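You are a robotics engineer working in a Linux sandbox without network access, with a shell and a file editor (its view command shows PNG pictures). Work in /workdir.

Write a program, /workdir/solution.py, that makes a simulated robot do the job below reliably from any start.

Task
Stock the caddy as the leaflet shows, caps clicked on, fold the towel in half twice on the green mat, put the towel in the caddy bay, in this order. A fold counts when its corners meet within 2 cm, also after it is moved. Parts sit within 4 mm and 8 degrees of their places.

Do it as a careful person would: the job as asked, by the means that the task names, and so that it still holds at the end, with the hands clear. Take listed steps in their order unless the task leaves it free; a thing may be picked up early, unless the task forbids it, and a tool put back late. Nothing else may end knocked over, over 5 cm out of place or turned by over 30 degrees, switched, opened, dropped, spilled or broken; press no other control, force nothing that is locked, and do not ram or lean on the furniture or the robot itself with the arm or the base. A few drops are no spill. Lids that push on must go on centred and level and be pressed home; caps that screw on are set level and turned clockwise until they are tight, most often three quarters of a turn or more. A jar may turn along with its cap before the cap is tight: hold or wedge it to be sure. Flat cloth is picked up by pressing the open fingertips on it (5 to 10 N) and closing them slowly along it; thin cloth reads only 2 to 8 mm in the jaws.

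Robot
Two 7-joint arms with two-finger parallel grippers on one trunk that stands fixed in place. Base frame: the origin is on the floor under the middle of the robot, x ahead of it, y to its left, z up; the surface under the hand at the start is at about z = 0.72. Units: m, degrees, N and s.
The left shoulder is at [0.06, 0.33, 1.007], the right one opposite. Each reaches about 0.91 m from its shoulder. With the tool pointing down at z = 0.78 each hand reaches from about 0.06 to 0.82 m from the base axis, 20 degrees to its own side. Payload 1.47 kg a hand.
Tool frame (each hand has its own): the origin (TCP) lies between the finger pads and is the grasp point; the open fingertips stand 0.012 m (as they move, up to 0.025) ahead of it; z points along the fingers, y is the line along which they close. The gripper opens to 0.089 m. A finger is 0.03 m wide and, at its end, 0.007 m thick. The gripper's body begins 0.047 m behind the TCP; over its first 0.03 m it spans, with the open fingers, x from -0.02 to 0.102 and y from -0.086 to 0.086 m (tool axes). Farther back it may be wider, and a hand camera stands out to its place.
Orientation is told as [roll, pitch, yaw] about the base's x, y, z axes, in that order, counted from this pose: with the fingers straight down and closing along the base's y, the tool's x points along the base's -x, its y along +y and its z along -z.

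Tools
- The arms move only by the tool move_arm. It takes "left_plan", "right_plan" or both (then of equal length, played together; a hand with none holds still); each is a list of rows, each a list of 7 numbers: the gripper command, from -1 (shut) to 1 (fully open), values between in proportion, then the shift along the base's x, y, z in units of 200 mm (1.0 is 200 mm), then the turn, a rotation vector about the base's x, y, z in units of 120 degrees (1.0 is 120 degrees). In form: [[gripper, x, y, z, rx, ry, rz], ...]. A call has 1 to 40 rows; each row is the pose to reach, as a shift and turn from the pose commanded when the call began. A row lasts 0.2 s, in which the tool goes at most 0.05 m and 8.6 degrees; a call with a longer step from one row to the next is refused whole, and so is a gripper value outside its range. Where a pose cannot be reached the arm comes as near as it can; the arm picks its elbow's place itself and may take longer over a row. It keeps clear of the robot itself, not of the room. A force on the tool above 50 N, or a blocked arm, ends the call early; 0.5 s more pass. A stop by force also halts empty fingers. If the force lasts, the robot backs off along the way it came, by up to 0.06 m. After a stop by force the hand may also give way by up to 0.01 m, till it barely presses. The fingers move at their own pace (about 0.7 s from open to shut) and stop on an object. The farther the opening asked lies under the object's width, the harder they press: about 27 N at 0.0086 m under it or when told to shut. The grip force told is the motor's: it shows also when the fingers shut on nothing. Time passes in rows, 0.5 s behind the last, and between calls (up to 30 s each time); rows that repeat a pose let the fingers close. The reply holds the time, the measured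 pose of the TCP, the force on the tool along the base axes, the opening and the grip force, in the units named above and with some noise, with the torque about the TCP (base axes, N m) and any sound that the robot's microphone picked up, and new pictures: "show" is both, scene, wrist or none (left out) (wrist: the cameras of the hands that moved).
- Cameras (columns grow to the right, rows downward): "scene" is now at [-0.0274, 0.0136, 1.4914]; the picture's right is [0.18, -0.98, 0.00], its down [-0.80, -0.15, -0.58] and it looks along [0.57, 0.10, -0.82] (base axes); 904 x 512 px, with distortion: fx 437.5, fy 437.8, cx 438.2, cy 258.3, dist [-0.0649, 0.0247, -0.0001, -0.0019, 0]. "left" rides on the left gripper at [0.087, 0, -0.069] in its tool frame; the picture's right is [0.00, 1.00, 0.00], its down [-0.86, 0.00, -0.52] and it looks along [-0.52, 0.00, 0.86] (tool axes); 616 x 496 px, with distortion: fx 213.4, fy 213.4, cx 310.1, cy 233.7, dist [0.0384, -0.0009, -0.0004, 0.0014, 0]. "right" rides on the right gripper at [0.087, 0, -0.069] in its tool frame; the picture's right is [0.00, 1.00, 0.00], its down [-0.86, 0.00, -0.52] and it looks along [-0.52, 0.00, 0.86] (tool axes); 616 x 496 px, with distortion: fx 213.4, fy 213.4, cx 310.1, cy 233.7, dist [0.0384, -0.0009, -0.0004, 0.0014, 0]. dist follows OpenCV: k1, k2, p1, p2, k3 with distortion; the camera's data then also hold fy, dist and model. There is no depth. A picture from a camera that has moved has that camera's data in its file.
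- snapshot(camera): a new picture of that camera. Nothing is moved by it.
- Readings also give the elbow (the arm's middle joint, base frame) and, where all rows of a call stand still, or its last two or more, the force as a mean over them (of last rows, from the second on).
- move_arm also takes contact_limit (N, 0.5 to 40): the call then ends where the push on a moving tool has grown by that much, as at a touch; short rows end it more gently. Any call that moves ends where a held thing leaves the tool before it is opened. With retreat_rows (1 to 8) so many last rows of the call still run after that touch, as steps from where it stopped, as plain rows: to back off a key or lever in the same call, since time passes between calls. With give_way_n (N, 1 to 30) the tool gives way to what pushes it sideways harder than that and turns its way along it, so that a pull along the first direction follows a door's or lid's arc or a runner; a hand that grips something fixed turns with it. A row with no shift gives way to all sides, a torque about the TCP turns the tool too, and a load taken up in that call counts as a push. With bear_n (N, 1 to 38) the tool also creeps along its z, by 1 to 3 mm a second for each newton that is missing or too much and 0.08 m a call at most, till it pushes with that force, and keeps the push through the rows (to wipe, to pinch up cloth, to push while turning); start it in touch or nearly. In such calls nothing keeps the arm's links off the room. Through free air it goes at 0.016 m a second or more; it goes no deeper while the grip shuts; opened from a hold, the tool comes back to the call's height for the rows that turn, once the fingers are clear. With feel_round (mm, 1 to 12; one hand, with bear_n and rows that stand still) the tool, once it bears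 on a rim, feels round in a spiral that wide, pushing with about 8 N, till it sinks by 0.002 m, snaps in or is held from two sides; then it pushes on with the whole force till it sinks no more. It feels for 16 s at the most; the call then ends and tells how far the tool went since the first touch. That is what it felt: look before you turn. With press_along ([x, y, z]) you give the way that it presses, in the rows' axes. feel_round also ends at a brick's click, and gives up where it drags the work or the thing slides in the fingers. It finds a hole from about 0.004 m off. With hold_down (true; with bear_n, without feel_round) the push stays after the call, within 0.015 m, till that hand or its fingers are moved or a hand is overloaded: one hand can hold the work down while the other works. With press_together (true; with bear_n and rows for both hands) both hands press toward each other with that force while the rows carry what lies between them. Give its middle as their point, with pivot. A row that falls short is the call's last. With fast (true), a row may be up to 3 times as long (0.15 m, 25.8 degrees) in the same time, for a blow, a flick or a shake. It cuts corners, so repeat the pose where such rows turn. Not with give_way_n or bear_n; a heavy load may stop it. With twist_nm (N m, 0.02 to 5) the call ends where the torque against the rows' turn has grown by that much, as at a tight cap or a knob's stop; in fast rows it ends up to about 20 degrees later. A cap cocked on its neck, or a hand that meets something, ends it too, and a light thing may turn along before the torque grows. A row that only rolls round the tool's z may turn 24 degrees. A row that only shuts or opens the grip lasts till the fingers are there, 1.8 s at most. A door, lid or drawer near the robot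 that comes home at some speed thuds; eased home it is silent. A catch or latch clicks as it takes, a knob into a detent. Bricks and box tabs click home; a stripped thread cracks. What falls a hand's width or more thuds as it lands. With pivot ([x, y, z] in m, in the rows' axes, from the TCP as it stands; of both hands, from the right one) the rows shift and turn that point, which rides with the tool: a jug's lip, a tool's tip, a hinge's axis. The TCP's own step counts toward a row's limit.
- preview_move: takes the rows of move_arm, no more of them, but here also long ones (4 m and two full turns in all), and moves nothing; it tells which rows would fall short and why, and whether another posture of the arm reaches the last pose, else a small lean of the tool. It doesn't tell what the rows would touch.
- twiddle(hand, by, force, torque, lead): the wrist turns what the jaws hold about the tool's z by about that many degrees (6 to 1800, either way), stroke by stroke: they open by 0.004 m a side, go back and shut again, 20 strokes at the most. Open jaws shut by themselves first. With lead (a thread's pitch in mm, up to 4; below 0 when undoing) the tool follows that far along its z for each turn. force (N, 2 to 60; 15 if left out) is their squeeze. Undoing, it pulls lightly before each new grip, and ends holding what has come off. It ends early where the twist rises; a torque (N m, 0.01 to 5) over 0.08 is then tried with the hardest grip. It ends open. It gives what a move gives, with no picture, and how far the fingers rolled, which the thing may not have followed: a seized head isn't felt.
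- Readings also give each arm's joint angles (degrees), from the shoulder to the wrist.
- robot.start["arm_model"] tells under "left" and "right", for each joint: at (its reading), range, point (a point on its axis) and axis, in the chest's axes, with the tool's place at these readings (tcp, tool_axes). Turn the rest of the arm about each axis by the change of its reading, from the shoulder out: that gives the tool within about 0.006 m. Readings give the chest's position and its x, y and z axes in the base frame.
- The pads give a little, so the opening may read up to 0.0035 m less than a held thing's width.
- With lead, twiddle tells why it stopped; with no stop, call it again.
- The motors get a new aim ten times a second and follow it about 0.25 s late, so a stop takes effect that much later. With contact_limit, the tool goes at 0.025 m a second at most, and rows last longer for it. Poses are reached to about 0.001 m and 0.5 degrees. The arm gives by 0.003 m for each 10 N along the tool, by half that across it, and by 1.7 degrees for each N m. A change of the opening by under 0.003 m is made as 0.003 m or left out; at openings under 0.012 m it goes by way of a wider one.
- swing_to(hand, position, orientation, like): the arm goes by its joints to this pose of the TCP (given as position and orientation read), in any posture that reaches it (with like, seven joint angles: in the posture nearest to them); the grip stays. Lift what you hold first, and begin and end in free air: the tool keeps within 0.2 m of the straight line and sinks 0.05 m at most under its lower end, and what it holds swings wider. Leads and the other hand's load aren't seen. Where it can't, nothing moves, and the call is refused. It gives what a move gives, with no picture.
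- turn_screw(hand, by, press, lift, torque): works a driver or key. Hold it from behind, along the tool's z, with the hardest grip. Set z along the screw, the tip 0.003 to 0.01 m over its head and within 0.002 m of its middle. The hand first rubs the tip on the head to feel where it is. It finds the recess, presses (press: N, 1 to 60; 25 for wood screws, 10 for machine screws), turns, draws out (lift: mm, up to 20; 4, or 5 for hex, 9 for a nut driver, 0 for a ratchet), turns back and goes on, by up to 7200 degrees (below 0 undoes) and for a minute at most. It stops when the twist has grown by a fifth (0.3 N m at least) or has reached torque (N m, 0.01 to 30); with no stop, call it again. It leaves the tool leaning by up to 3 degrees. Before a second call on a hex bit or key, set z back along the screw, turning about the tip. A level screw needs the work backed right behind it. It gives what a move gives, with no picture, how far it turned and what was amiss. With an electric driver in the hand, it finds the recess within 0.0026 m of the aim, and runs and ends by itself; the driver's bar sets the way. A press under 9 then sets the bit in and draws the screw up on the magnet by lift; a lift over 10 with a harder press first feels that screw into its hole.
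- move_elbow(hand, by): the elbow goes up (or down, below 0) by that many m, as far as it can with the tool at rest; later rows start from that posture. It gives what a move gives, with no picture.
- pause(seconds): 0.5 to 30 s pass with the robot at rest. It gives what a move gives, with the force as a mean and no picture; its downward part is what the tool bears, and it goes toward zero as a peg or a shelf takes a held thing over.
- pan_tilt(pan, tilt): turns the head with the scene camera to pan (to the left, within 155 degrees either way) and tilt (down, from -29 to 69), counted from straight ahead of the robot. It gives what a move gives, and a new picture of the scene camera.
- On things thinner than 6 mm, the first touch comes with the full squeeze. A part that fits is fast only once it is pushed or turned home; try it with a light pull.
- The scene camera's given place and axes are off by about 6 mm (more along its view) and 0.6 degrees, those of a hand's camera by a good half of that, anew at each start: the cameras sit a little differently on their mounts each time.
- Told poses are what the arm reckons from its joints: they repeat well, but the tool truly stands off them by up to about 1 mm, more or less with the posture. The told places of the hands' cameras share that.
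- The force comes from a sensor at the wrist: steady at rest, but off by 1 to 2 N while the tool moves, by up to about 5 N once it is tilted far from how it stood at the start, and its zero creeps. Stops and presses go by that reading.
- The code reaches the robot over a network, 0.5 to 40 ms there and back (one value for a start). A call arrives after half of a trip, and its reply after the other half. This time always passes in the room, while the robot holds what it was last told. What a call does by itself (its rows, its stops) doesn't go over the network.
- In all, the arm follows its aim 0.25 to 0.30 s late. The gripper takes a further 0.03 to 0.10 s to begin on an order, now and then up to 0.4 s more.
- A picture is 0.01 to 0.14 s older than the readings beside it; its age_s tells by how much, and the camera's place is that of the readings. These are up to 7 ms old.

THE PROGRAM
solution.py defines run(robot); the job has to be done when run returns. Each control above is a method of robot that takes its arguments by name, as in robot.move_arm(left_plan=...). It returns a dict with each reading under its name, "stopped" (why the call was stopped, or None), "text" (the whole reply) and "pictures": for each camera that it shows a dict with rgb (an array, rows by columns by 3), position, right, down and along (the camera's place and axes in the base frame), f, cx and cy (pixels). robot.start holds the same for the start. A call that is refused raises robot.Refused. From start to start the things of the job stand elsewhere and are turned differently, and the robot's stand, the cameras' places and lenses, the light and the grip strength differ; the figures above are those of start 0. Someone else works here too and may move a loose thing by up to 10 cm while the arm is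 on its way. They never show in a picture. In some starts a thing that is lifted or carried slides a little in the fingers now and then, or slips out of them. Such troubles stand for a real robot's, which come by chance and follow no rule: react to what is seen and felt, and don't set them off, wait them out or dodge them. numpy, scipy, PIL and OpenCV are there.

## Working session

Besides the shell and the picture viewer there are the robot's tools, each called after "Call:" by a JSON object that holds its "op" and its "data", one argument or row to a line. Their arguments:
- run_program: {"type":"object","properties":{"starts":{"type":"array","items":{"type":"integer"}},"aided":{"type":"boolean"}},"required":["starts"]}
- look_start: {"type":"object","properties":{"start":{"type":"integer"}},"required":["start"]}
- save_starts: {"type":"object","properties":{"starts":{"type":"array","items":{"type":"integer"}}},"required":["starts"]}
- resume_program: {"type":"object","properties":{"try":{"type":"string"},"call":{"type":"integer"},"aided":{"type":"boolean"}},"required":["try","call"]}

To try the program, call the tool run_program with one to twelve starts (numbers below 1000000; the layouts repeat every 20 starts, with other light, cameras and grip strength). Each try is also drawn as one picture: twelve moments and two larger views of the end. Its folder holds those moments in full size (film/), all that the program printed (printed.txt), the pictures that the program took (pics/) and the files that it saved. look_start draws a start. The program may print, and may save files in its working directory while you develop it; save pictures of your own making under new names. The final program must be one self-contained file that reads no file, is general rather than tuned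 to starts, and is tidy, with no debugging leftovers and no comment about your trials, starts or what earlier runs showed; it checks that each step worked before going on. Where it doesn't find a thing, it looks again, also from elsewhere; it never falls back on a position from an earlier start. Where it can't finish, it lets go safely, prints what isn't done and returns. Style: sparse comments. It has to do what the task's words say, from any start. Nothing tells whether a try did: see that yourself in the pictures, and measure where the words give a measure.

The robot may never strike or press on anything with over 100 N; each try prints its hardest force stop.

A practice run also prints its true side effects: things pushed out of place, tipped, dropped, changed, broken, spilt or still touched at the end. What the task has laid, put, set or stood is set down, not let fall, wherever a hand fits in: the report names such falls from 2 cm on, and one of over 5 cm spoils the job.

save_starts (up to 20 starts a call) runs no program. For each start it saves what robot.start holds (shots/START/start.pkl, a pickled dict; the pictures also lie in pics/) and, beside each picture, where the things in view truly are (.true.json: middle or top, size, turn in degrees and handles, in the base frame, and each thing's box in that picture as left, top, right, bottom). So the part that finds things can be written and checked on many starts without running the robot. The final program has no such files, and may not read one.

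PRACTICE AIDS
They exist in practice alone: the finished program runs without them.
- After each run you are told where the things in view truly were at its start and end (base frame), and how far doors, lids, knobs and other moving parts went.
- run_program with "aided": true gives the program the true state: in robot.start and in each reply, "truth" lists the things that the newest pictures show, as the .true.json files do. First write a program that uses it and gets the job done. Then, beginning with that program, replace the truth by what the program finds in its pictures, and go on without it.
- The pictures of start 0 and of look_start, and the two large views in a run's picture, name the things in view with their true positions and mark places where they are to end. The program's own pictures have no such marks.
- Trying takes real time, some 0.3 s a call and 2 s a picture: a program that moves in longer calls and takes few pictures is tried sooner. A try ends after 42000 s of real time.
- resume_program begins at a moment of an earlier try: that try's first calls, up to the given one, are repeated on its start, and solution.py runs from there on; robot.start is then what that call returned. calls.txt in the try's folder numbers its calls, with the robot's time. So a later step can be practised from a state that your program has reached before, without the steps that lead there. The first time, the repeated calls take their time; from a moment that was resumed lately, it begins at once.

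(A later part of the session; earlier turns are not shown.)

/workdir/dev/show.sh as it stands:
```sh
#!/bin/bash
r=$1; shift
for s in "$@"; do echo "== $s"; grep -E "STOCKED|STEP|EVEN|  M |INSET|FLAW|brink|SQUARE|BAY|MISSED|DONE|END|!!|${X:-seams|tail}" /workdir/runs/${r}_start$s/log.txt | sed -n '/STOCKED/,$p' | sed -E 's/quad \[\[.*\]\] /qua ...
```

```bash
cd /workdir; X=zzzz dev/show.sh 055 360 362 363 364 365 366 369 370 371 375 377 378 | grep -v "STEP\|STOCKED\|M round\|END" | cut -c1-230
```

```text
== 360
brink 64.4 0.0127 [ 0.6  0.3 -0.9] stopped in row 8 (left hand): the force on the tool changed by as much as was asked
 EVEN 268.0 seen [-3,-3] -17 true [[-1,-8],[-23,-21]] z [3,1,1,3]
 EVEN 280.0 seen [5,-11] -15 true [[7,4],[-14,-8]] z [3,1,1,1]
 EVEN 291.8 seen [2,12] 8 true [[-1,18],[3,2]] z [3,1,1,3]
 EVEN 304.3 seen [2,8] -3 true [[1,12],[3,3]] z [3,1,1,3]
 INSET 0.035
 M shut 319.1 o 0.002 from tip [[-298,-109,0],[-9,-115,2],[3,-115,0]] K1 in 304 {'grip': 27.7}
 M drawn 320.9 o 0.002 from tip [[-302,-108,-1],[-12,-115,-1],[-1,-114,-7]] K1 in 280 {'lack': 0.027}
 M shut 330.3 o 0.0024 from tip [[-285,-28,0],[5,-35,1],[17,-34,-1]] K1 in 281 {'grip': 27.7}
 M pulled 333.5 o 0.0024 from tip [[-274,-42,-49],[8,-33,7],[19,-30,11]] K1 in 138 {'depth': 0.017}
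 M upright 336.3 o 0.0024 from tip [[-154,-42,-126],[-3,-35,5],[-1,-34,16]] K1 in 138 goal err [-10,-2] {'axis': 84.32}
 M lean 338.9 o 0.0024 from tip [[-59,-32,-83],[-6,-35,3],[-9,-35,14]] K1 in 138 
 M down 341.2 max 23 plies [[-5,1],[3,0],[-6,-1]] z [3,1,13,24] K1-tip [-10,-33,-13] 0.0024
 M free 344.6 max 17 plies [[-5,1],[2,-1],[-1,-10]] z [2,1,13,13] K1-tip [19,-44,-88] 0.0136
 SQUARE 353.5 plies [[-5,0],[2,-1],[0,-10]] z [2,1,13,13] max 17 seen top [0,-11] corner [-6,-11] lowest [-9,-2]
 SQUARE 361.8 plies [[-8,0],[-4,7],[-8,1]] z [2,1,9,11] max 12 seen top [-10,-1] corner [-10,-1] lowest [-9,-2]
 INSET carry C
 M shut 373.6 o 0.0032 from tip [[-137,-87,0],[-133,-79,8],[-134,-88,10]] K1 in 139 {'grip': 28.1}
 FLAW a layer may lie askew
 M hanging 377.2 max 34 plies [[-6,1],[-27,-9],[-29,-16]] z [30,23,19,23] K1-tip [31,-46,-140] 0.0032
 M trailing 381.6 max 28 plies [[6,10],[-19,19],[-22,10]] z [-32,-34,-40,-38] K1-tip [57,-65,-130] 0.0028
 M flipped 384.6 max 25 plies [[6,1],[9,9],[-1,4]] z [1,6,-10,-18] K1-tip [138,-78,-15] 0.0028
 M turned 390.2 max 22 plies [[5,5],[2,12],[-3,3]] z [-1,3,-12,-17] K1-tip [-1,-74,-51] 0.0295
 FLAW-no overhang 0.0334 [26,23,28,31]
 M shut 410.9 o 0.0056 from tip [[32,5,4],[28,8,2],[28,-1,0]] K1 in -28 {'grip': 5.5}
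 FLAW a layer may lie askew
 M kclamp 410.9 max 13 plies [[2,10],[-3,13],[-2,3]] z [5,5,3,1] K1-tip [31,-5,4] 0.0056
 M overbay 419.0 max 13 plies [[-1,10],[1,13],[2,3]] z [313,315,312,313] K1-tip [-1,-5,30] 0.0052
 M laid 425.2 max 13 plies [[-1,10],[2,13],[3,3]] z [50,53,50,53] K1-tip [-12,-6,27] 0.0056
 M released 428.6 max 15 plies [[0,9],[6,13],[6,4]] z [6,4,11,14] K1-tip [-26,-6,-97] 0.0196
 BAY 437.3 plies [[-6,-7],[-13,-6],[-7,1]] z [6,4,11,14] max 15 seen top [-8,3] corner [0,-7] lowest 
== 362
brink 61.3 0.0136 [ 0.3  0.2 -0.4] stopped in row 8 (left hand): the force on the tool changed by as much as was asked
 !! 114.4 ['stopped in row 2 (left hand): the held thing left the tool
 EVEN 277.7 seen [30,-3] -21 true [[30,-17],[-9,-23]] z [-5,3,2,2]
 EVEN 289.4 seen [8,2] -6 true [[7,-1],[-2,-8]] z [2,2,1,1]
 INSET 0.035
 M shut 304.4 o 0.0023 from tip [[-285,-115,1],[4,-106,1],[3,-113,0]] K1 in 305 {'grip': 27.7}
 M drawn 306.2 o 0.0023 from tip [[-291,-111,1],[0,-104,-9],[-3,-112,-10]] K1 in 280 {'lack': 0.03}
 M shut 315.6 o 0.0029 from tip [[-273,-31,2],[19,-24,2],[16,-31,-1]] K1 in 280 {'grip': 27.9}
 M pulled 318.9 o 0.0029 from tip [[-265,-29,-48],[17,-24,11],[16,-32,6]] K1 in 147 {'depth': 0.024}
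 M upright 321.4 o 0.0029 from tip [[-152,-29,-118],[-1,-24,18],[1,-30,17]] K1 in 147 goal err [1,-2] {'axis': 80.141}
 M lean 323.4 o 0.0029 from tip [[-63,-34,-78],[-10,-24,14],[-8,-31,16]] K1 in 147 
 M down 325.7 max 32 plies [[6,-1],[16,9],[16,2]] z [1,2,26,29] K1-tip [-29,-33,-15] 0.0029
 M free 329.0 max 16 plies [[5,-1],[3,12],[9,5]] z [1,2,11,11] K1-tip [1,-44,-89] 0.0136
 SQUARE 338.1 plies [[5,-1],[2,12],[9,5]] z [1,2,11,11] max 16 seen top [9,5] corner [-2,-1] lowest [1,-2]
 INSET carry D
 M shut 347.5 o 0.0107 from tip [[-131,-90,1],[-133,-77,10],[-127,-84,10]] K1 in 147 {'grip': 27.6}
 FLAW a layer may lie askew
 M hanging 351.1 max 84 plies [[-53,-39],[-72,-36],[-65,2]] z [26,1,1,27] K1-tip [56,-34,-144] 0.0104
 M trailing 357.0 max 202 plies [[134,144],[124,152],[-28,25]] z [1,5,1,1] K1-tip [95,-50,-102] 0.0104
 M overbay 359.8 max 214 plies [[140,108],[137,118],[-35,-8]] z [7,4,1,4] K1-tip [99,-27,-96] 0.0104
 M laid 362.2 max 189 plies [[123,123],[120,132],[-25,10]] z [17,5,1,4] K1-tip [126,-40,-5] 0.0104
 M released 365.9 max 188 plies [[121,123],[119,132],[-25,10]] z [17,4,1,4] K1-tip [122,-60,-90] 0.0136
== 363
brink 64.3 0.012 [-0.6 -1.6  1.5] stopped in row 9 (left hand): the force on the tool changed by as much as was asked
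== 364
brink 63.9 0.0129 [0.  0.6 0.2] stopped in row 8 (left hand): the force on the tool changed by as much as was asked
 !! 82.2 ['stopped in row 2 (left hand): the held thing left the tool
 EVEN 425.6 seen [-3,-3] -4 true [[-29,-4],[-1,-3]] z [0,13,10,7]
 EVEN 436.9 seen [-11,3] -1 true [[-32,-6],[5,-1]] z [7,13,13,7]
 EVEN 448.2 seen [-11,8] -1 true [[-29,-10],[9,1]] z [9,12,14,7]
 EVEN 460.3 seen [-11,8] 16 true [[-26,-10],[9,4]] z [13,8,12,7]
 EVEN 473.1 seen [6,7] -13 true [[-24,-5],[7,-11]] z [6,14,12,7]
 FLAW the first fold is uneven
 INSET 0.035
 M shut 487.6 o 0.0024 from tip [[-283,-108,13],[-7,-109,4],[-12,-84,11]] K1 in 299 {'grip': 22.2}
 M drawn 489.4 o 0.0024 from tip [[-288,-109,11],[-10,-108,-2],[-15,-83,3]] K1 in 276 {'lack': 0.028}
 M shut 508.9 o 0.0041 from tip [[-265,-29,12],[21,-29,1],[6,-2,0]] K1 in 276 {'grip': 5.3}
 FLAW a layer may lie askew
 M pulled 512.2 o 0.0041 from tip [[-255,-38,-37],[20,-29,12],[4,-3,3]] K1 in 142 {'depth': 0.029}
 M upright 515.4 o 0.0041 from tip [[-146,-38,-101],[1,-30,19],[1,-3,3]] K1 in 143 goal err [-4,-3] {'axis': 90.308}
 M lean 518.0 o 0.0041 from tip [[-56,-25,-62],[-9,-31,16],[-2,-3,3]] K1 in 143 
 M down 520.2 max 41 plies [[8,6],[14,2],[26,30]] z [6,7,28,17] K1-tip [-28,-32,-10] 0.0041
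 M free 523.6 max 35 plies [[7,6],[7,8],[21,27]] z [6,8,24,11] K1-tip [4,-40,-84] 0.014
 SQUARE 531.2 plies [[6,7],[6,9],[19,29]] z [6,8,24,11] max 35 seen top [22,20] corner [-2,0] lowest [-5,-3]
 SQUARE 540.3 plies [[7,5],[5,1],[16,23]] z [6,6,17,10] max 29 seen top [9,6] corner [-1,-1] lowest [-4,-3]
 SQUARE 548.6 plies [[7,4],[3,-1],[13,19]] z [6,7,15,10] max 24 seen top [-2,-1] corner [-2,-1] lowest [-4,-3]
 INSET carry D
 M shut 560.2 o 0.0 from tip [[-132,-85,5],[-136,-89,14],[-126,-70,9]] K1 in 143 {'grip': 18.5}
MISSED 565.1 the fingers did not get all layers
 SQUARE 574.6 plies [[6,4],[3,0],[12,20]] z [6,7,16,10] max 24 seen top [-5,0] corner [-5,0] lowest [-4,-3]
 INSET carry D
 M shut 585.3 o 0.0 from tip [[-126,-86,6],[-130,-90,16],[-116,-70,11]] K1 in 143 {'grip': 17.8}
MISSED 590.5 the fingers did not get all layers
 SQUARE 600.7 plies [[7,4],[3,0],[18,19]] z [6,7,17,12] max 27 seen top [19,7] corner [-3,0] lowest [-4,-3]
 SQUARE 608.9 plies [[6,4],[0,-2],[11,16]] z [6,6,14,10] max 22 seen top [-5,-1] corner [-5,-1] lowest [-4,-3]
 INSET carry D
 M shut 618.3 o 0.0 from tip [[-132,-84,5],[-138,-89,13],[-127,-71,9]] K1 in 143 {'grip': 18.4}
MISSED 623.4 the fingers did not get all layers
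 SQUARE 634.4 plies [[5,4],[0,-2],[11,17]] z [6,6,14,10] max 22 seen top [-6,-1] corner [-6,-1] lowest [-4,-3]
 INSET carry D
 M shut 645.1 o 0.0 from tip [[-129,-85,5],[-134,-91,13],[-124,-72,9]] K1 in 143 {'grip': 17.7}
MISSED 650.3 the fingers did not get all layers
 SQUARE 660.5 plies [[5,4],[0,-2],[11,17]] z [6,6,14,10] max 22 seen top [-6,-1] corner [-6,-1] lowest [-4,-3]
 INSET carry D
 M shut 669.9 o 0.0 from tip [[-129,-84,5],[-134,-90,13],[-124,-71,9]] K1 in 143 {'grip': 17.2}
MISSED 675.0 the fingers did not get all layers
 SQUARE 685.2 plies [[5,4],[0,-2],[11,17]] z [6,6,14,10] max 22 seen top [-6,-1] corner [-6,-1] lowest [-4,-3]
 INSET carry D
 M shut 696.8 o 0.0 from tip [[-129,-84,5],[-134,-90,13],[-124,-71,9]] K1 in 143 {'grip': 18.1}
MISSED 702.0 the fingers did not get all layers
== 365
brink 62.5 0.0115 [-0.3  0.8 -0.2] stopped in row 8 (left hand): the force on the tool changed by as much as was asked
 !! 303.5 ['stopped in row 3 (right hand): the held thing left the tool
 EVEN 427.4 seen [7,-3] 2 true [[3,11],[-5,7]] z [8,8,1,1]
 EVEN 438.6 seen [6,5] 2 true [[2,10],[0,8]] z [8,8,0,1]
 INSET 0.035
 M shut 452.6 o 0.002 from tip [[-294,-112,7],[1,-111,7],[11,-113,-1]] K1 in 291 {'grip': 27.7}
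 M drawn 454.0 o 0.0017 from tip [[-300,-113,7],[-6,-108,6],[2,-112,-7]] K1 in 285 {'lack': 0.016}
 M shut 462.6 o 0.0026 from tip [[-289,-33,7],[6,-28,2],[13,-31,-3]] K1 in 285 {'grip': 28.0}
 M pulled 465.9 o 0.0023 from tip [[-281,-28,-42],[4,-28,4],[12,-31,6]] K1 in 140 {'depth': 0.015}
 M upright 468.7 o 0.0023 from tip [[-161,-28,-120],[-6,-28,4],[-3,-32,13]] K1 in 140 goal err [-6,2] {'axis': 83.925}
 M lean 471.1 o 0.0023 from tip [[-62,-34,-77],[-9,-27,-1],[-10,-32,10]] K1 in 140 
 M down 473.5 max 23 plies [[-3,3],[5,10],[-1,6]] z [1,8,12,23] K1-tip [-13,-37,-15] 0.0023
 M free 476.8 max 15 plies [[-5,3],[4,10],[-1,5]] z [1,6,6,15] K1-tip [18,-45,-89] 0.0135
 SQUARE 486.0 plies [[-5,3],[4,11],[-1,5]] z [1,6,6,15] max 15 seen top [-1,5] corner [-6,1] lowest [-6,2]
 INSET carry D
 M shut 496.9 o 0.0033 from tip [[-143,-77,5],[-133,-70,5],[-135,-77,13]] K1 in 140 {'grip': 27.4}
 FLAW a layer may lie askew
 M hanging 500.5 max 57 plies [[-27,1],[-28,7],[-57,1]] z [29,20,26,30] K1-tip [17,-70,-141] 0.0033
 M trailing 506.6 max 16 plies [[5,5],[0,14],[-11,3]] z [6,1,2,1] K1-tip [82,-82,-97] 0.0026
 M overbay 509.4 max 15 plies [[4,3],[2,12],[-8,2]] z [13,6,4,4] K1-tip [62,-90,-90] 0.0026
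 M laid 511.8 max 16 plies [[6,3],[2,11],[-8,1]] z [18,9,6,4] K1-tip [89,-88,-4] 0.0026
 M released 515.2 max 16 plies [[5,2],[1,11],[-8,1]] z [17,8,5,4] K1-tip [84,-105,-91] 0.0139
 BAY 526.7 plies [[-5,-2],[-1,-11],[8,-1]] z [17,8,5,4] max 16 seen top [4,6] corner [-2,6] lowest 
== 366
brink 63.2 0.0115 [-0.2  0.8 -0.4] stopped in row 9 (left hand): the force on the tool changed by as much as was asked
MISSED 391.5 no corner of the towel came free
== 369
brink 62.0 0.0135 [-0.8  1.   0.4] stopped in row 8 (left hand): the force on the tool changed by as much as was asked
MISSED 222.3 no corner of the towel came free
 !! 368.2 ['stopped in row 2 (right hand): the force on the tool passed its limit at 55 N (the readings are from after the stop)
MISSED 368.2 a hand did not get there
== 370
brink 64.2 0.0125 [0.3 0.2 0.2] stopped in row 9 (left hand): the force on the tool changed by as much as was asked
 !! 81.7 ['stopped in row 2 (left hand): the held thing left the tool
 !! swing failed right [0.491 0.182 1.003] [   0.   25. -162.]
MISSED 125.4 a hand did not get there
 !! swing failed right [0.669 0.152 1.002] [-28.   5. 138.]
MISSED 289.0 a hand did not get there
 EVEN 344.2 seen [32,3] -23 true [[31,-19],[2,-17]] z [-5,3,8,8]
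 EVEN 356.0 seen [4,6] -2 true [[5,-1],[5,4]] z [3,6,1,7]
 INSET 0.035
 M shut 370.3 o 0.0019 from tip [[-299,-108,5],[-2,-108,2],[-3,-113,0]] K1 in 307 {'grip': 27.7}
 M drawn 372.5 o 0.0019 from tip [[-302,-105,5],[-5,-109,-5],[-7,-112,-6]] K1 in 274 {'lack': 0.036}
 M shut 381.6 o 0.003 from tip [[-277,-25,6],[18,-29,8],[17,-30,0]] K1 in 274 {'grip': 27.9}
 M pulled 384.8 o 0.003 from tip [[-265,-38,-42],[16,-26,17],[18,-27,11]] K1 in 143 {'depth': 0.023}
 M upright 387.1 o 0.003 from tip [[-152,-39,-113],[-6,-31,13],[3,-32,12]] K1 in 143 goal err [-7,-2] {'axis': 82.48}
 M lean 390.0 o 0.003 from tip [[-62,-30,-72],[-9,-31,8],[0,-31,13]] K1 in 143 
 M down 393.0 max 27 plies [[-1,3],[11,0],[15,2]] z [7,8,23,29] K1-tip [-20,-33,-9] 0.003
 M free 396.5 max 8 plies [[-1,2],[-4,6],[0,5]] z [7,8,12,13] K1-tip [10,-45,-83] 0.0137
 SQUARE 404.7 plies [[-1,2],[-4,5],[0,5]] z [7,8,12,13] max 8 seen top [-1,5] corner [-7,-1] lowest [-7,-3]
 INSET carry C
 M shut 415.0 o 0.0041 from tip [[-133,-86,7],[-135,-81,11],[-131,-82,12]] K1 in 143 {'grip': 27.4}
 M hanging 418.6 max 48 plies [[-8,11],[-35,4],[-46,12]] z [29,17,21,22] K1-tip [20,-59,-141] 0.0037
 M trailing 422.9 max 40 plies [[6,11],[-15,19],[-23,13]] z [-33,-40,-34,-13] K1-tip [52,-52,-131] 0.0037
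 M flipped 425.9 max 26 plies [[12,2],[9,13],[3,26]] z [-6,-4,-17,-5] K1-tip [131,-71,-22] 0.0037
 M turned 431.4 max 27 plies [[9,9],[0,17],[-11,25]] z [-7,-5,-18,-5] K1-tip [-10,-72,-57] 0.0296
 FLAW-no overhang 0.028 [17,6,17,26]
 M shut 456.1 o 0.0048 from tip [[27,4,4],[16,9,1],[2,14,-1]] K1 in -22 {'grip': 6.9}
 M kclamp 456.1 max 32 plies [[2,11],[-9,16],[-23,21]] z [5,5,2,0] K1-tip [25,-7,4] 0.0048
 M overbay 465.2 max 30 plies [[-1,12],[2,15],[3,19]] z [306,307,298,283] K1-tip [-2,-5,23] 0.0044
 M laid 471.4 max 30 plies [[-1,13],[3,17],[8,23]] z [44,47,40,27] K1-tip [-8,-9,21] 0.0048
 M released 474.8 max 37 plies [[0,13],[12,19],[29,22]] z [7,4,14,14] K1-tip [-21,-7,-96] 0.02
 BAY 483.6 plies [[-8,-10],[-21,-6],[-36,2]] z [7,4,14,14] max 37 seen top [-42,-2] corner [0,-10] lowest 
 FLAW the corners may not meet
== 371
brink 63.9 0.0121 [0.9 0.6 0.7] stopped in row 9 (left hand): the force on the tool changed by as much as was asked
 EVEN 259.3 seen [-3,-3] 8 true [[-7,10],[-8,-1]] z [4,1,-1,8]
 EVEN 270.3 seen [4,-11] 3 true [[1,5],[-4,3]] z [4,1,-2,5]
 EVEN 281.7 seen [5,-11] 2 true [[3,3],[1,1]] z [5,4,-1,3]
 EVEN 293.0 seen [6,15] -3 true [[3,2],[11,2]] z [4,10,-1,8]
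 EVEN 303.8 seen [6,12] -3 true [[3,3],[8,0]] z [5,15,-1,8]
 INSET 0.035
 M shut 317.9 o 0.0027 from tip [[-277,-106,14],[12,-108,4],[15,-111,-1]] K1 in 287 {'grip': 28.6}
 M drawn 319.2 o 0.0023 from tip [[-282,-109,13],[11,-108,-3],[12,-111,-8]] K1 in 277 {'lack': 0.016}
 M shut 328.3 o 0.0027 from tip [[-275,-30,14],[16,-26,11],[20,-31,0]] K1 in 277 {'grip': 27.9}
 M pulled 331.6 o 0.0027 from tip [[-268,-23,-39],[9,-26,17],[17,-30,8]] K1 in 144 {'depth': 0.025}
 M upright 334.0 o 0.0027 from tip [[-155,-23,-108],[-12,-25,14],[1,-30,19]] K1 in 144 goal err [-5,-4] {'axis': 83.485}
 M lean 336.3 o 0.0027 from tip [[-63,-21,-68],[-17,-25,5],[-12,-31,16]] K1 in 144 
 M down 338.5 max 27 plies [[-1,13],[7,6],[8,2]] z [1,9,16,27] K1-tip [-24,-33,-15] 0.0027
 M free 341.8 max 16 plies [[-2,14],[7,4],[4,4]] z [1,8,8,11] K1-tip [7,-44,-89] 0.0137
 SQUARE 349.6 plies [[-2,14],[7,4],[3,4]] z [1,8,8,11] max 16 seen top [3,3] corner [-3,-3] lowest [-5,-1]
 INSET carry C
 M shut 359.8 o 0.0065 from tip [[-140,-69,6],[-132,-79,6],[-133,-78,9]] K1 in 145 {'grip': 22.4}
 FLAW a layer may lie askew
 M hanging 363.4 max 54 plies [[-24,5],[-44,-7],[-53,-11]] z [32,26,22,26] K1-tip [44,-56,-138] 0.003
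 M trailing 367.8 max 26 plies [[2,17],[-7,12],[-20,2]] z [-31,-23,-28,-24] K1-tip [65,-60,-129] 0.003
 M flipped 371.1 max 30 plies [[10,12],[10,2],[3,-4]] z [23,13,-4,-7] K1-tip [134,-71,7] 0.003
 M turned 376.7 max 29 plies [[3,15],[7,7],[4,-2]] z [22,12,-4,-7] K1-tip [-8,-78,-28] 0.03
 FLAW-no overhang 0.0303 [19,23,26,22]
 M shut 395.6 o 0.0057 from tip [[21,12,2],[24,7,1],[25,-4,1]] K1 in -26 {'grip': 4.1}
 FLAW a layer may lie askew
 M kclamp 395.6 max 18 plies [[-7,17],[-4,11],[-4,1]] z [6,3,2,2] K1-tip [28,-5,5] 0.0057
 M overbay 403.9 max 18 plies [[1,16],[2,10],[3,0]] z [309,301,306,309] K1-tip [-3,-3,26] 0.0057
 M laid 410.2 max 19 plies [[3,16],[3,11],[3,0]] z [48,40,45,49] K1-tip [-10,-4,25] 0.0057
 M released 413.5 max 20 plies [[10,17],[11,14],[9,4]] z [4,5,7,10] K1-tip [-24,-6,-99] 0.0198
 BAY 421.7 plies [[-19,-7],[-17,-4],[-9,3]] z [4,5,7,10] max 20 seen top [-9,4] corner [1,-6] lowest 
== 375
brink 63.2 0.0116 [-0.8  0.1 -0.3] stopped in row 9 (left hand): the force on the tool changed by as much as was asked
 !! 109.4 ['stopped in row 2 (left hand): the held thing left the tool
MISSED 239.8 the fingers caught no cloth
 EVEN 305.9 seen [-3,-3] -3 true [[-76,-28],[-47,-23]] z [-11,4,0,1]
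 EVEN 317.9 seen [-11,-11] 0 true [[-70,-26],[-40,-22]] z [-10,4,0,1]
 EVEN 329.2 seen [-11,-11] -24 true [[-55,-26],[-26,-20]] z [-11,2,0,1]
 EVEN 340.2 seen [5,-11] -5 true [[-39,-9],[-15,-3]] z [-1,5,1,1]
MISSED 351.1 the towel is not where it was
== 377
brink 66.5 0.0119 [ 1.8  2.1 -1.2] stopped in row 9 (left hand): the force on the tool changed by as much as was asked
 !! 84.3 ['stopped in row 1 (left hand): the held thing left the tool
 !! 232.0 ['stopped in row 3 (left hand): the held thing left the tool
 EVEN 258.3 seen [5,5] -9 true [[-1,4],[3,3]] z [11,4,9,5]
 EVEN 269.9 seen [2,5] 1 true [[-7,9],[3,8]] z [7,2,11,5]
 INSET 0.035
 M shut 285.0 o 0.0025 from tip [[-296,-111,1],[-2,-114,6],[7,-108,10]] K1 in 294 {'grip': 27.5}
 M drawn 286.6 o 0.0025 from tip [[-298,-110,0],[-4,-115,2],[6,-108,1]] K1 in 276 {'lack': 0.02}
 M shut 295.8 o 0.0027 from tip [[-285,-30,1],[9,-34,4],[20,-29,-2]] K1 in 276 {'grip': 28.2}
 M pulled 299.0 o 0.0027 from tip [[-276,-27,-48],[6,-34,8],[19,-29,7]] K1 in 133 {'depth': 0.017}
 M upright 301.6 o 0.0027 from tip [[-156,-27,-125],[-7,-33,9],[3,-28,21]] K1 in 133 goal err [-6,-1] {'axis': 83.638}
 M lean 304.2 o 0.0027 from tip [[-67,-31,-82],[-11,-33,5],[-9,-29,21]] K1 in 133 
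 M down 306.5 max 32 plies [[-8,3],[1,3],[-1,6]] z [5,2,16,33] K1-tip [-15,-34,-11] 0.0027
 M free 309.9 max 14 plies [[-8,3],[-1,2],[-1,1]] z [5,1,10,13] K1-tip [16,-43,-85] 0.0135
 SQUARE 318.4 plies [[-8,3],[-1,2],[-1,1]] z [5,1,10,13] max 14 seen top [1,3] corner [-10,1] lowest [-6,-1]
 INSET carry C
 M shut 328.4 o 0.004 from tip [[-133,-85,0],[-126,-85,10],[-125,-86,11]] K1 in 133 {'grip': 28.3}
 M hanging 332.1 max 26 plies [[-7,-10],[-17,-6],[-24,-10]] z [41,33,33,42] K1-tip [29,-66,-129] 0.0035
 M trailing 337.2 max 25 plies [[-8,4],[-19,6],[-21,-4]] z [-19,-34,-33,-16] K1-tip [55,-65,-117] 0.0035
 M flipped 340.2 max 15 plies [[8,-2],[5,3],[-3,-2]] z [4,-3,-7,-11] K1-tip [123,-81,-12] 0.0035
 M turned 346.6 max 15 plies [[7,2],[2,5],[-3,-3]] z [3,-4,-8,-11] K1-tip [-5,-80,-47] 0.0295
 FLAW-no overhang 0.0291 [22,19,24,29]
 M shut 365.8 o 0.0053 from tip [[30,3,5],[26,3,2],[24,-6,1]] K1 in -24 {'grip': 4.4}
 M kclamp 365.8 max 12 plies [[3,11],[-2,11],[-4,2]] z [6,6,3,2] K1-tip [28,-8,5] 0.0053
 M overbay 374.5 max 12 plies [[1,12],[3,11],[3,3]] z [312,313,308,311] K1-tip [-2,-2,29] 0.0053
 M laid 381.6 max 13 plies [[0,11],[5,12],[4,2]] z [49,50,45,49] K1-tip [-10,-2,26] 0.0055
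 M released 384.9 max 16 plies [[0,9],[10,11],[12,3]] z [7,4,12,13] K1-tip [-27,-6,-96] 0.0195
 BAY 394.0 plies [[-6,-7],[-15,-2],[-11,5]] z [7,4,12,13] max 16 seen top [-12,7] corner [1,-7] lowest 
== 378
brink 63.6 0.0127 [-0.3  0.5 -0.4] stopped in row 8 (left hand): the force on the tool changed by as much as was asked
 !! 145.4 ['stopped in row 3 (right hand): the held thing left the tool
 EVEN 262.3 seen [22,-3] -15 true [[20,-13],[-16,-13]] z [-6,1,4,7]
 EVEN 275.5 seen [8,2] -2 true [[5,-2],[-10,-1]] z [2,9,1,7]
 INSET 0.035
 M shut 290.7 o 0.002 from tip [[-289,-115,8],[6,-106,1],[4,-111,0]] K1 in 298 {'grip': 28.0}
 M drawn 292.3 o 0.002 from tip [[-294,-113,2],[0,-105,-8],[-5,-111,-6]] K1 in 283 {'lack': 0.024}
 M shut 302.3 o 0.0028 from tip [[-279,-34,3],[16,-23,1],[11,-31,-2]] K1 in 284 {'grip': 27.8}
 M pulled 305.5 o 0.0028 from tip [[-272,-28,-46],[14,-24,7],[10,-31,2]] K1 in 150 {'depth': 0.023}
 M upright 308.1 o 0.0028 from tip [[-158,-28,-116],[0,-24,13],[2,-31,10]] K1 in 150 goal err [-2,-7] {'axis': 81.447}
 M lean 310.3 o 0.0028 from tip [[-61,-34,-75],[-7,-25,11],[-5,-32,10]] K1 in 150 
 M down 312.5 max 23 plies [[6,-6],[14,4],[16,-4]] z [7,4,23,23] K1-tip [-25,-28,-9] 0.0028
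 M free 316.7 max 14 plies [[4,-7],[3,6],[13,-3]] z [7,6,11,11] K1-tip [5,-39,-83] 0.0136
 SQUARE 324.9 plies [[5,-7],[3,6],[13,-3]] z [7,6,11,11] max 14 seen top [14,-4] corner [-2,-8] lowest [-2,-7]
 SQUARE 333.9 plies [[5,-8],[1,4],[4,-7]] z [7,6,10,9] max 14 seen top [5,-9] corner [-3,-9] lowest [-2,-8]
 INSET carry D
 M shut 345.6 o 0.002 from tip [[-137,-92,5],[-140,-80,9],[-132,-93,7]] K1 in 150 {'grip': 27.8}
 FLAW a layer may lie askew
 M hanging 349.1 max 60 plies [[-27,-25],[-56,-21],[-48,-24]] z [4,1,1,4] K1-tip [32,-15,-166] 0.0015
 M trailing 354.9 max 59 plies [[-21,-16],[-20,-54],[-28,-49]] z [15,1,4,17] K1-tip [140,32,-88] 0.0015
 M overbay 357.7 max 38 plies [[6,7],[11,23],[-18,-2]] z [5,8,4,6] K1-tip [87,-75,-98] 0.0015
 M laid 360.1 max 38 plies [[6,7],[11,23],[-17,-3]] z [6,9,4,6] K1-tip [122,-76,-16] 0.0015
 M released 363.5 max 38 plies [[6,7],[11,22],[-17,-4]] z [6,10,4,6] K1-tip [117,-93,-101] 0.0136
 BAY 373.6 plies [[-6,-7],[-11,-22],[17,4]] z [6,10,4,6] max 38 seen top [-1,-5] corner [-11,2] lowest 
 !! swing failed left [0.3   0.55  1.055] [  0.   0. 180.]
```

```bash
cd /workdir/dev; cat t66.py; python3 t66.py 055 free,round,shut,hanging 360 362 364 365 370 371 377 378
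```

```text
exec(open('/workdir/dev/lib.py').read())
run,tags,starts=sys.argv[1],sys.argv[2].split(','),sys.argv[3:]
ims=[]
for s in starts:
    E,S=events(f'/workdir/runs/{run}_start{s}')
    for tag in tags:
        tag,_,off=tag.partition('-')
        es=[e for e in E if e['tag']==tag]
        if not es: ims.append(np.zeros((240,300,3),np.uint8)); continue
        e=es[-1]; sh=S[e['shot']-int(off or 0)]; v=view_of(sh)
        if sh['camera']=='scene':
            c=v.project(np.array(e['towel']['centre'] if 'centre' in e['towel'] else e['towel']['middle'])); x,y=int(c[0]),int(c[1])
            im=cv2.resize(cv2.copyMakeBorder(v.rgb,100,100,100,100,0)[y+100-72:y+100+72,x+100-90:x+100+90],(300,240),interpolation=cv2.INTER_CUBIC)
        else: im=cv2.resize(v.rgb,(300,240),interpolation=cv2.INTER_AREA)
        cv2.putText(im,f'{s} {tag}',(2,12),0,.45,(255,255,255),1); ims.append(im)
save('a',tile(ims,len(tags)))
```

View /workdir/tmp/a.png

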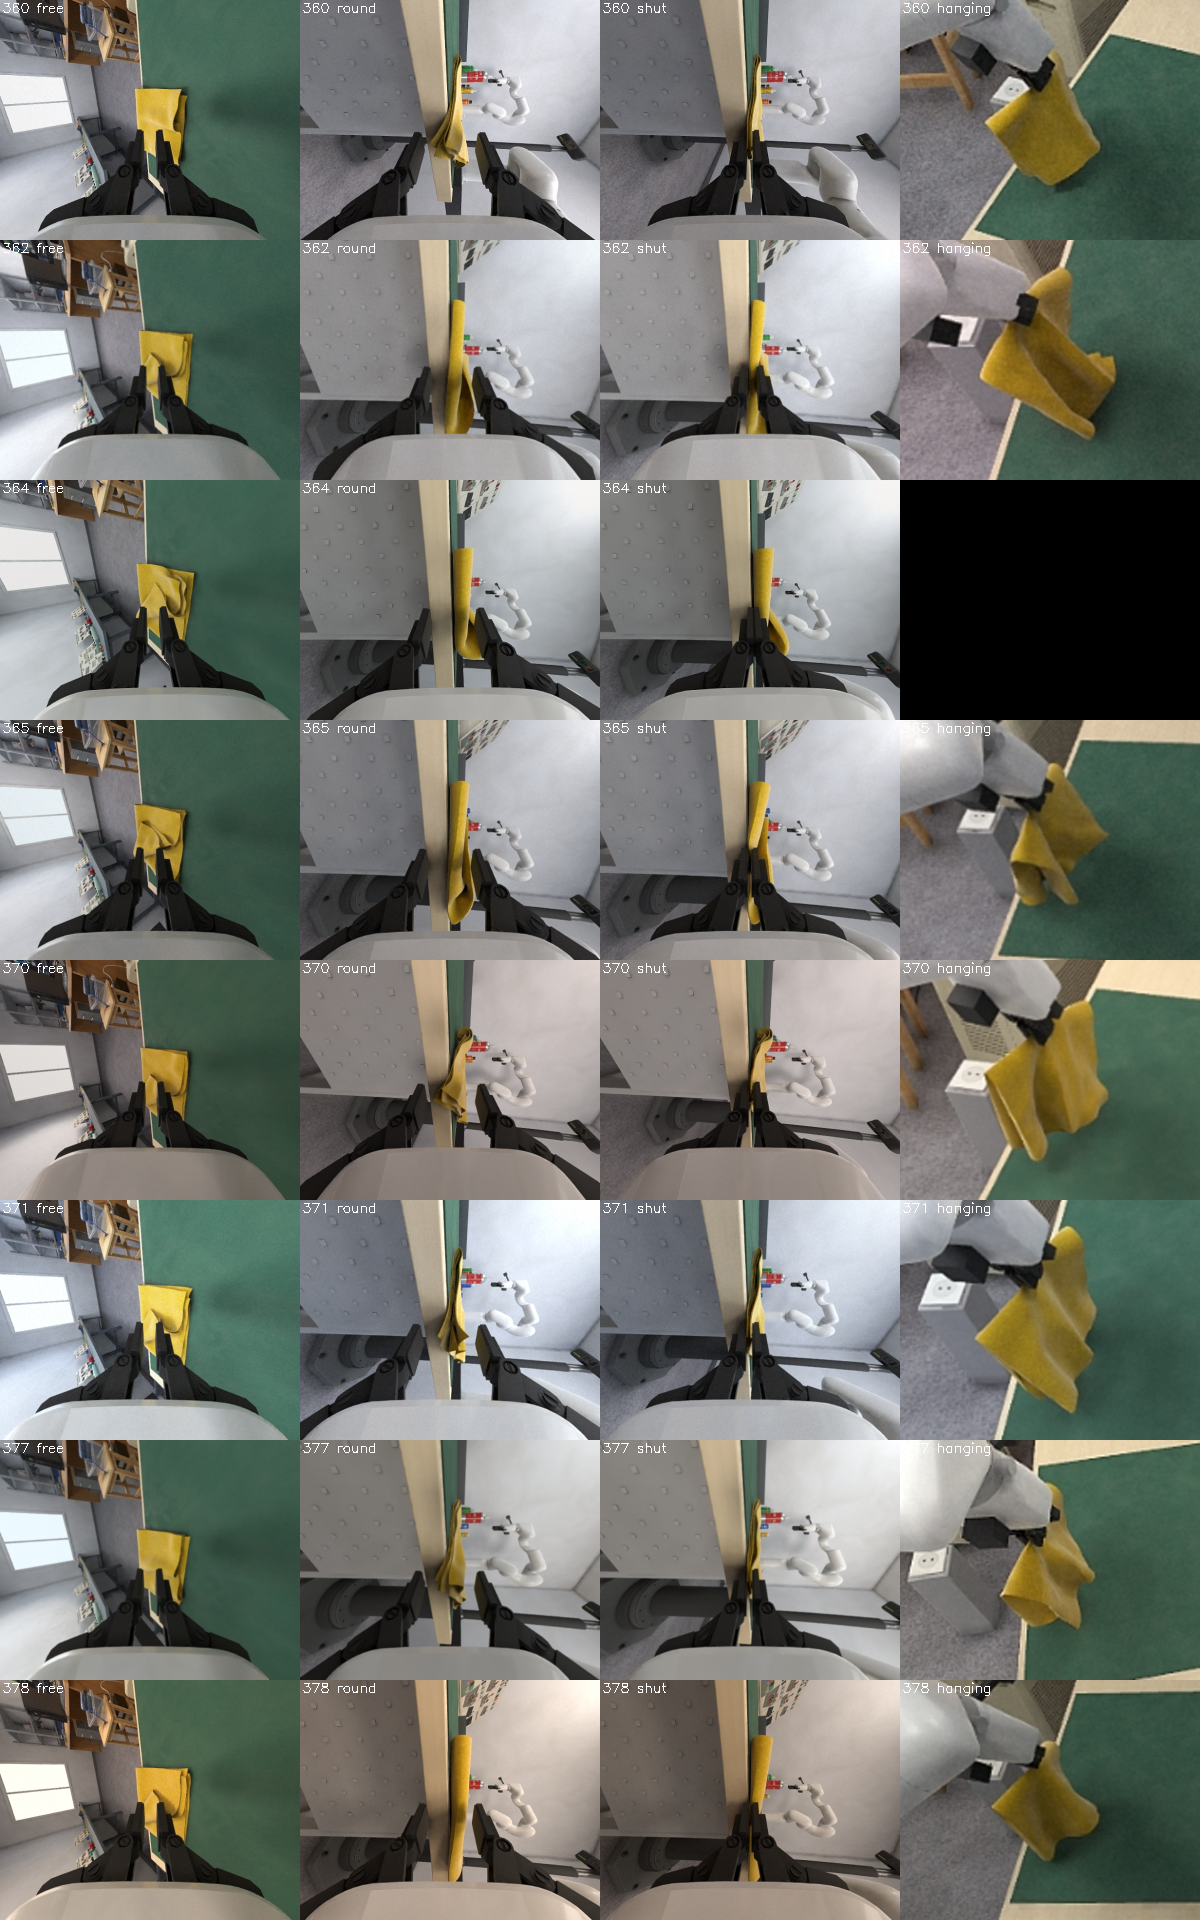

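```bash
cd /workdir; sed -n '/# Spreading/,/# Folding/p' src/60_towel.py; cat dev/t67.py; cat dev/show.sh
```

```text
    # Spreading

    def stance_at(self, hand, tip, height, inset=0.02, skew=0):
        point, inward = tip
        outward = heading(point - self.arms.chain[hand].shoulder[:2])
        nose = outward + np.clip(wrap(inward + skew - outward), -135, 135)
        return over(point + inset * toward(inward + skew / 3) + FINGER * toward(nose), height, nose, PITCH)

    def scoop(self, hand, tip, skew=0):
        """Pinch a tip of the towel, (point, direction of the cloth), after a close look."""
        point, *bearing = self.stance_at(hand, tip, 0)
        self.enter({hand: (point + [0, 0.1 * SIDES[hand], 0], *bearing)})
        self.go({hand: [self.stance_at(hand, tip, 0.12, 0, skew)]}, gap=0.06)
        for inset in (0.02, 0.025, 0.03):
            for _ in range(3):
                self.go({hand: [self.stance_at(hand, tip, 0.05, 0, skew)]}, gap=0.06)
                guess, tip = tip[0], towel_in(self.arms.look(hand), tip[0], 0.045, 0.001).tip(tip[1])
                log('  scoop', hand, tip[0].round(3), round(tip[1]), 'from', guess.round(3), nearest(tip[0]))
                if np.linalg.norm(tip[0] - guess) < 0.035:
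                    break
            self.go({hand: [self.stance_at(hand, tip, 0.04, inset, skew)]})
            if self.pinch({hand: self.stance_at(hand, tip, 0.004, inset, skew)}, 0.06):
                return
        raise Missed('the fingers caught no cloth')

    def loose_tip(self, outline):
        """The sharpest tip of the towel that the left hand has room to take."""
        tips = (outline.tip(inward) for inward in range(-120, 121, 15))
        tips = sorted(tips, key=lambda tip: abs(outline.angle(tip[0]) - 80) + 0.2 * abs(wrap(tip[1])))
        return next((tip for tip in tips if self.has_room('left', self.stance_at('left', tip, 0.005), 0.06)), tips[0])

    def pluck(self, outline, inward):
        """Pinch up the top layer with the left hand, a little inside the tip against a compass direction."""
        point, inward = outline.tip(inward)
        patches = (outline.near(point + inset * toward(inward), 0.025) for inset in (0.07, 0.1, 0.04))
        stances = (over(patch.mean(0), 0.008, inward + turn, pitch) for patch in patches if len(patch)
                   for pitch in (PITCH, 0) for turn in (0, 30, -30, 60, -60, 90, -90, 180))
        for tip, *bearing in itertools.islice((stance for stance in stances if self.has_room('left', stance, 0.06)), 3):
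            self.enter({'left': (tip, *bearing)})
            self.go({'left': [(at(self.hands.tip('left'), HIGH),), (at(tip, HIGH), *bearing), (tip + 0.04 * UP,)]}, gap=0.06)
            rec('pluck', tip=tip, bearing=bearing)
            if self.pinch({'left': (tip, *bearing)}, 0.06):
                return
        raise Missed('the fingers caught no cloth')

    def trail(self):
        """Let the towel hang from the left hand, and draw it out on the mat; returns the tip that hung lowest."""
        hands = self.hands
        start, way = self.mat.world([-0.225, -0.2]), toward(TRAIL)
        tip, nose = hands.tip('left'), hands.bearing['left'][0]
        round_caddy = [over((start[0], tip[1]), 0.42, nose, 0)] * bool(tip[1] < start[1] - 0.03)
        self.go({'left': [(at(tip, HIGH), nose, 0), *round_caddy, over(start, 0.47, -120, 0)]})
        self.go({'left': [over(start + s * way, height, -120, 0) for s, height in ((0.04, 0.42), (0.4, 0.17), (0.53, 0.025))]}, step=0.03)
        return towel_in(self.arms.look('scene'), start + 0.2 * way, 0.25, 0.002).tip(TRAIL)

    def stretch(self, middle, height, line, most, form, limit):
        """Draw the hands apart until the cloth between them is taut; returns the span that leaves it just slack."""
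        self.both([pair(middle, height, line, most, form)], step=0.005, contact_limit=limit)
        log('   span', round(self.held()[2], 3), [self.arms.opening(h) for h in HANDS])
        return self.held()[2] - 0.002 * limit

    def opposite_corners(self):
        """Take two opposite corners: the tip that hangs lowest is a corner, and from that one the opposite corner."""
        for turn in range(4):
            tip = self.trail()
            log('  tail', round(np.linalg.norm(tip[0] - self.hands.tip('left')[:2]), 3), round(tip[1]), nearest(tip[0]))
            if turn and np.linalg.norm(tip[0] - self.hands.tip('left')[:2]) > 0.38:
                return self.scoop('right', tip, np.clip(TRAIL - 7 - tip[1], 0, 25))
            self.let_go(['left'])
            self.go({'left': [(at(self.hands.tip('left'), MAT + 0.16),)]})
            self.scoop('left', tip)
        raise Missed('no corner of the towel came free')

    def short_edge(self):
        """Lay the towel down folded along its diagonal, and move one hand to the free corner that lies on top."""
        end, way = self.mat.world([0.04, 0.04]), toward(DIAGONAL - 90)
        middle, line, span = self.held()
        span = min(span, 0.38)
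        self.both([pair(middle, 0.17, line, span, HANGING), pair(end - 0.26 * way, 0.28, DIAGONAL, span, HANGING)])
        span = self.stretch(end - 0.26 * way, 0.28, DIAGONAL, 0.46, HANGING, 3)
        self.both([pair(end - s * way, height, DIAGONAL, span, HANGING) for s, height in
                   ((0.28, 0.24), (0.24, 0.2), (0.14, 0.15), (0.06, 0.09), (0, 0.018))], step=0.03)
        view = self.arms.look('scene')
        outline = towel_in(view, end - 0.17 * way, 0.13, 0.002)
        tips = {hand: outline.tip(DIAGONAL - 90 + 25 * side) for hand, side in SIDES.items()}
        middle = (tips['left'][0] + tips['right'][0]) / 2 + 0.05 * way
        seams = {hand: seam(view, middle, heading(self.hands.tip(hand)[:2] - tips[hand][0])) for hand in HANDS}
        tip = tips['right' if seams['right'] > 0.9 * seams['left'] else 'left']
        hand = max(HANDS, key=lambda hand: np.linalg.norm(self.hands.tip(hand)[:2] - tip[0]))
        log('  seams', {h: round(1000 * float(v)) for h, v in seams.items()}, hand, [nearest(t[0]) for t in tips.values()])
        self.let_go([hand])
        self.scoop(hand, tip, -30 * SIDES[hand])

    def lay_out(self):
        """Let the towel hang from the ends of a short edge, and lay it out toward the robot."""
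        end, way = self.mat.world([-0.165, 0.045]), toward(SPREAD)
        middle, line, span = self.held()
        span = min(span, 0.24)
        self.both([pair(middle + 0.06 * way, 0.17, line, span, AHEAD), pair(end + 0.31 * way, 0.38, SPREAD + 90, span, AHEAD)], step=0.03)
        span = self.stretch(end + 0.31 * way, 0.38, SPREAD + 90, 0.35, AHEAD, 1.5)
        self.both([pair(end + s * way, height, SPREAD + 90, span, AHEAD) for s, height in
                   ((0.34, 0.34), (0.32, 0.295), (0.24, 0.235), (0.14, 0.155), (0.04, 0.06), (0, 0.01))], step=0.03)
        self.let_go(HANDS, 0.03)
        for inset, gaps in ((0.035, (0.03, 0.07)), (0.008, (0.02, 0.06))):
            self.press(pair(end + inset * 0.707 * way, 0, SPREAD + 90, span - inset * 1.414, UPRIGHT), 5, gaps=gaps)

    # Folding
exec(open('/workdir/dev/lib.py').read())
ims=[]
for d in runs(sys.argv[1]):
    E,S=events(d); st=[e for e in E if e['tag']=='step']
    for a,b in zip(st,st[1:]):
        if b['stage']=='loose' and b['t']-a['t']>100:
            c=b['c'][:,:2].mean(0); nxt=E[E.index(b)+1:] if False else [e for e in E if e['t']>b['t']]
            ok=any(e['tag']=='fold1' and e['t']<b['t']+25 for e in nxt)
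            ims.append(ortho(S[b['shot']],c,.235,.0013,ax=-15,text=f"{d[-3:]} {'ok' if ok else 'REJ'} {np.round(np.linalg.norm(b['c']-np.roll(b['c'],1,0),axis=1)*1000).astype(int)} z{((b['c'][:,2]-MAT)*1000).round().astype(int)}"))
save('a',tile(ims,5))
#!/bin/bash
r=$1; shift
for s in "$@"; do echo "== $s"; grep -E "STOCKED|STEP|EVEN|  M |INSET|FLAW|brink|SQUARE|BAY|MISSED|DONE|END|!!|${X:-seams|tail}" /workdir/runs/${r}_start$s/log.txt | sed -n '/STOCKED/,$p' | sed -E 's/quad \[\[.*\]\] /quad /; s/np.float64//g; s/\{\}//; s/goal err  //; s/; the commanded pose.*//; s/true corner/c/g; s/, /,/g; s/^ +/ /' | cut -c1-170; done
```

```bash
cd /workdir; for s in 363 366 369; do echo == $s; grep -v "^mat\|^brink" runs/055_start$s/printed.txt | cut -c1-170 | head -70; done
```

```text
== 363
== 366
Looking again: no corner of the towel came free.
== 369
Looking again: no corner of the towel came free.
Looking again: a hand did not get there.
```

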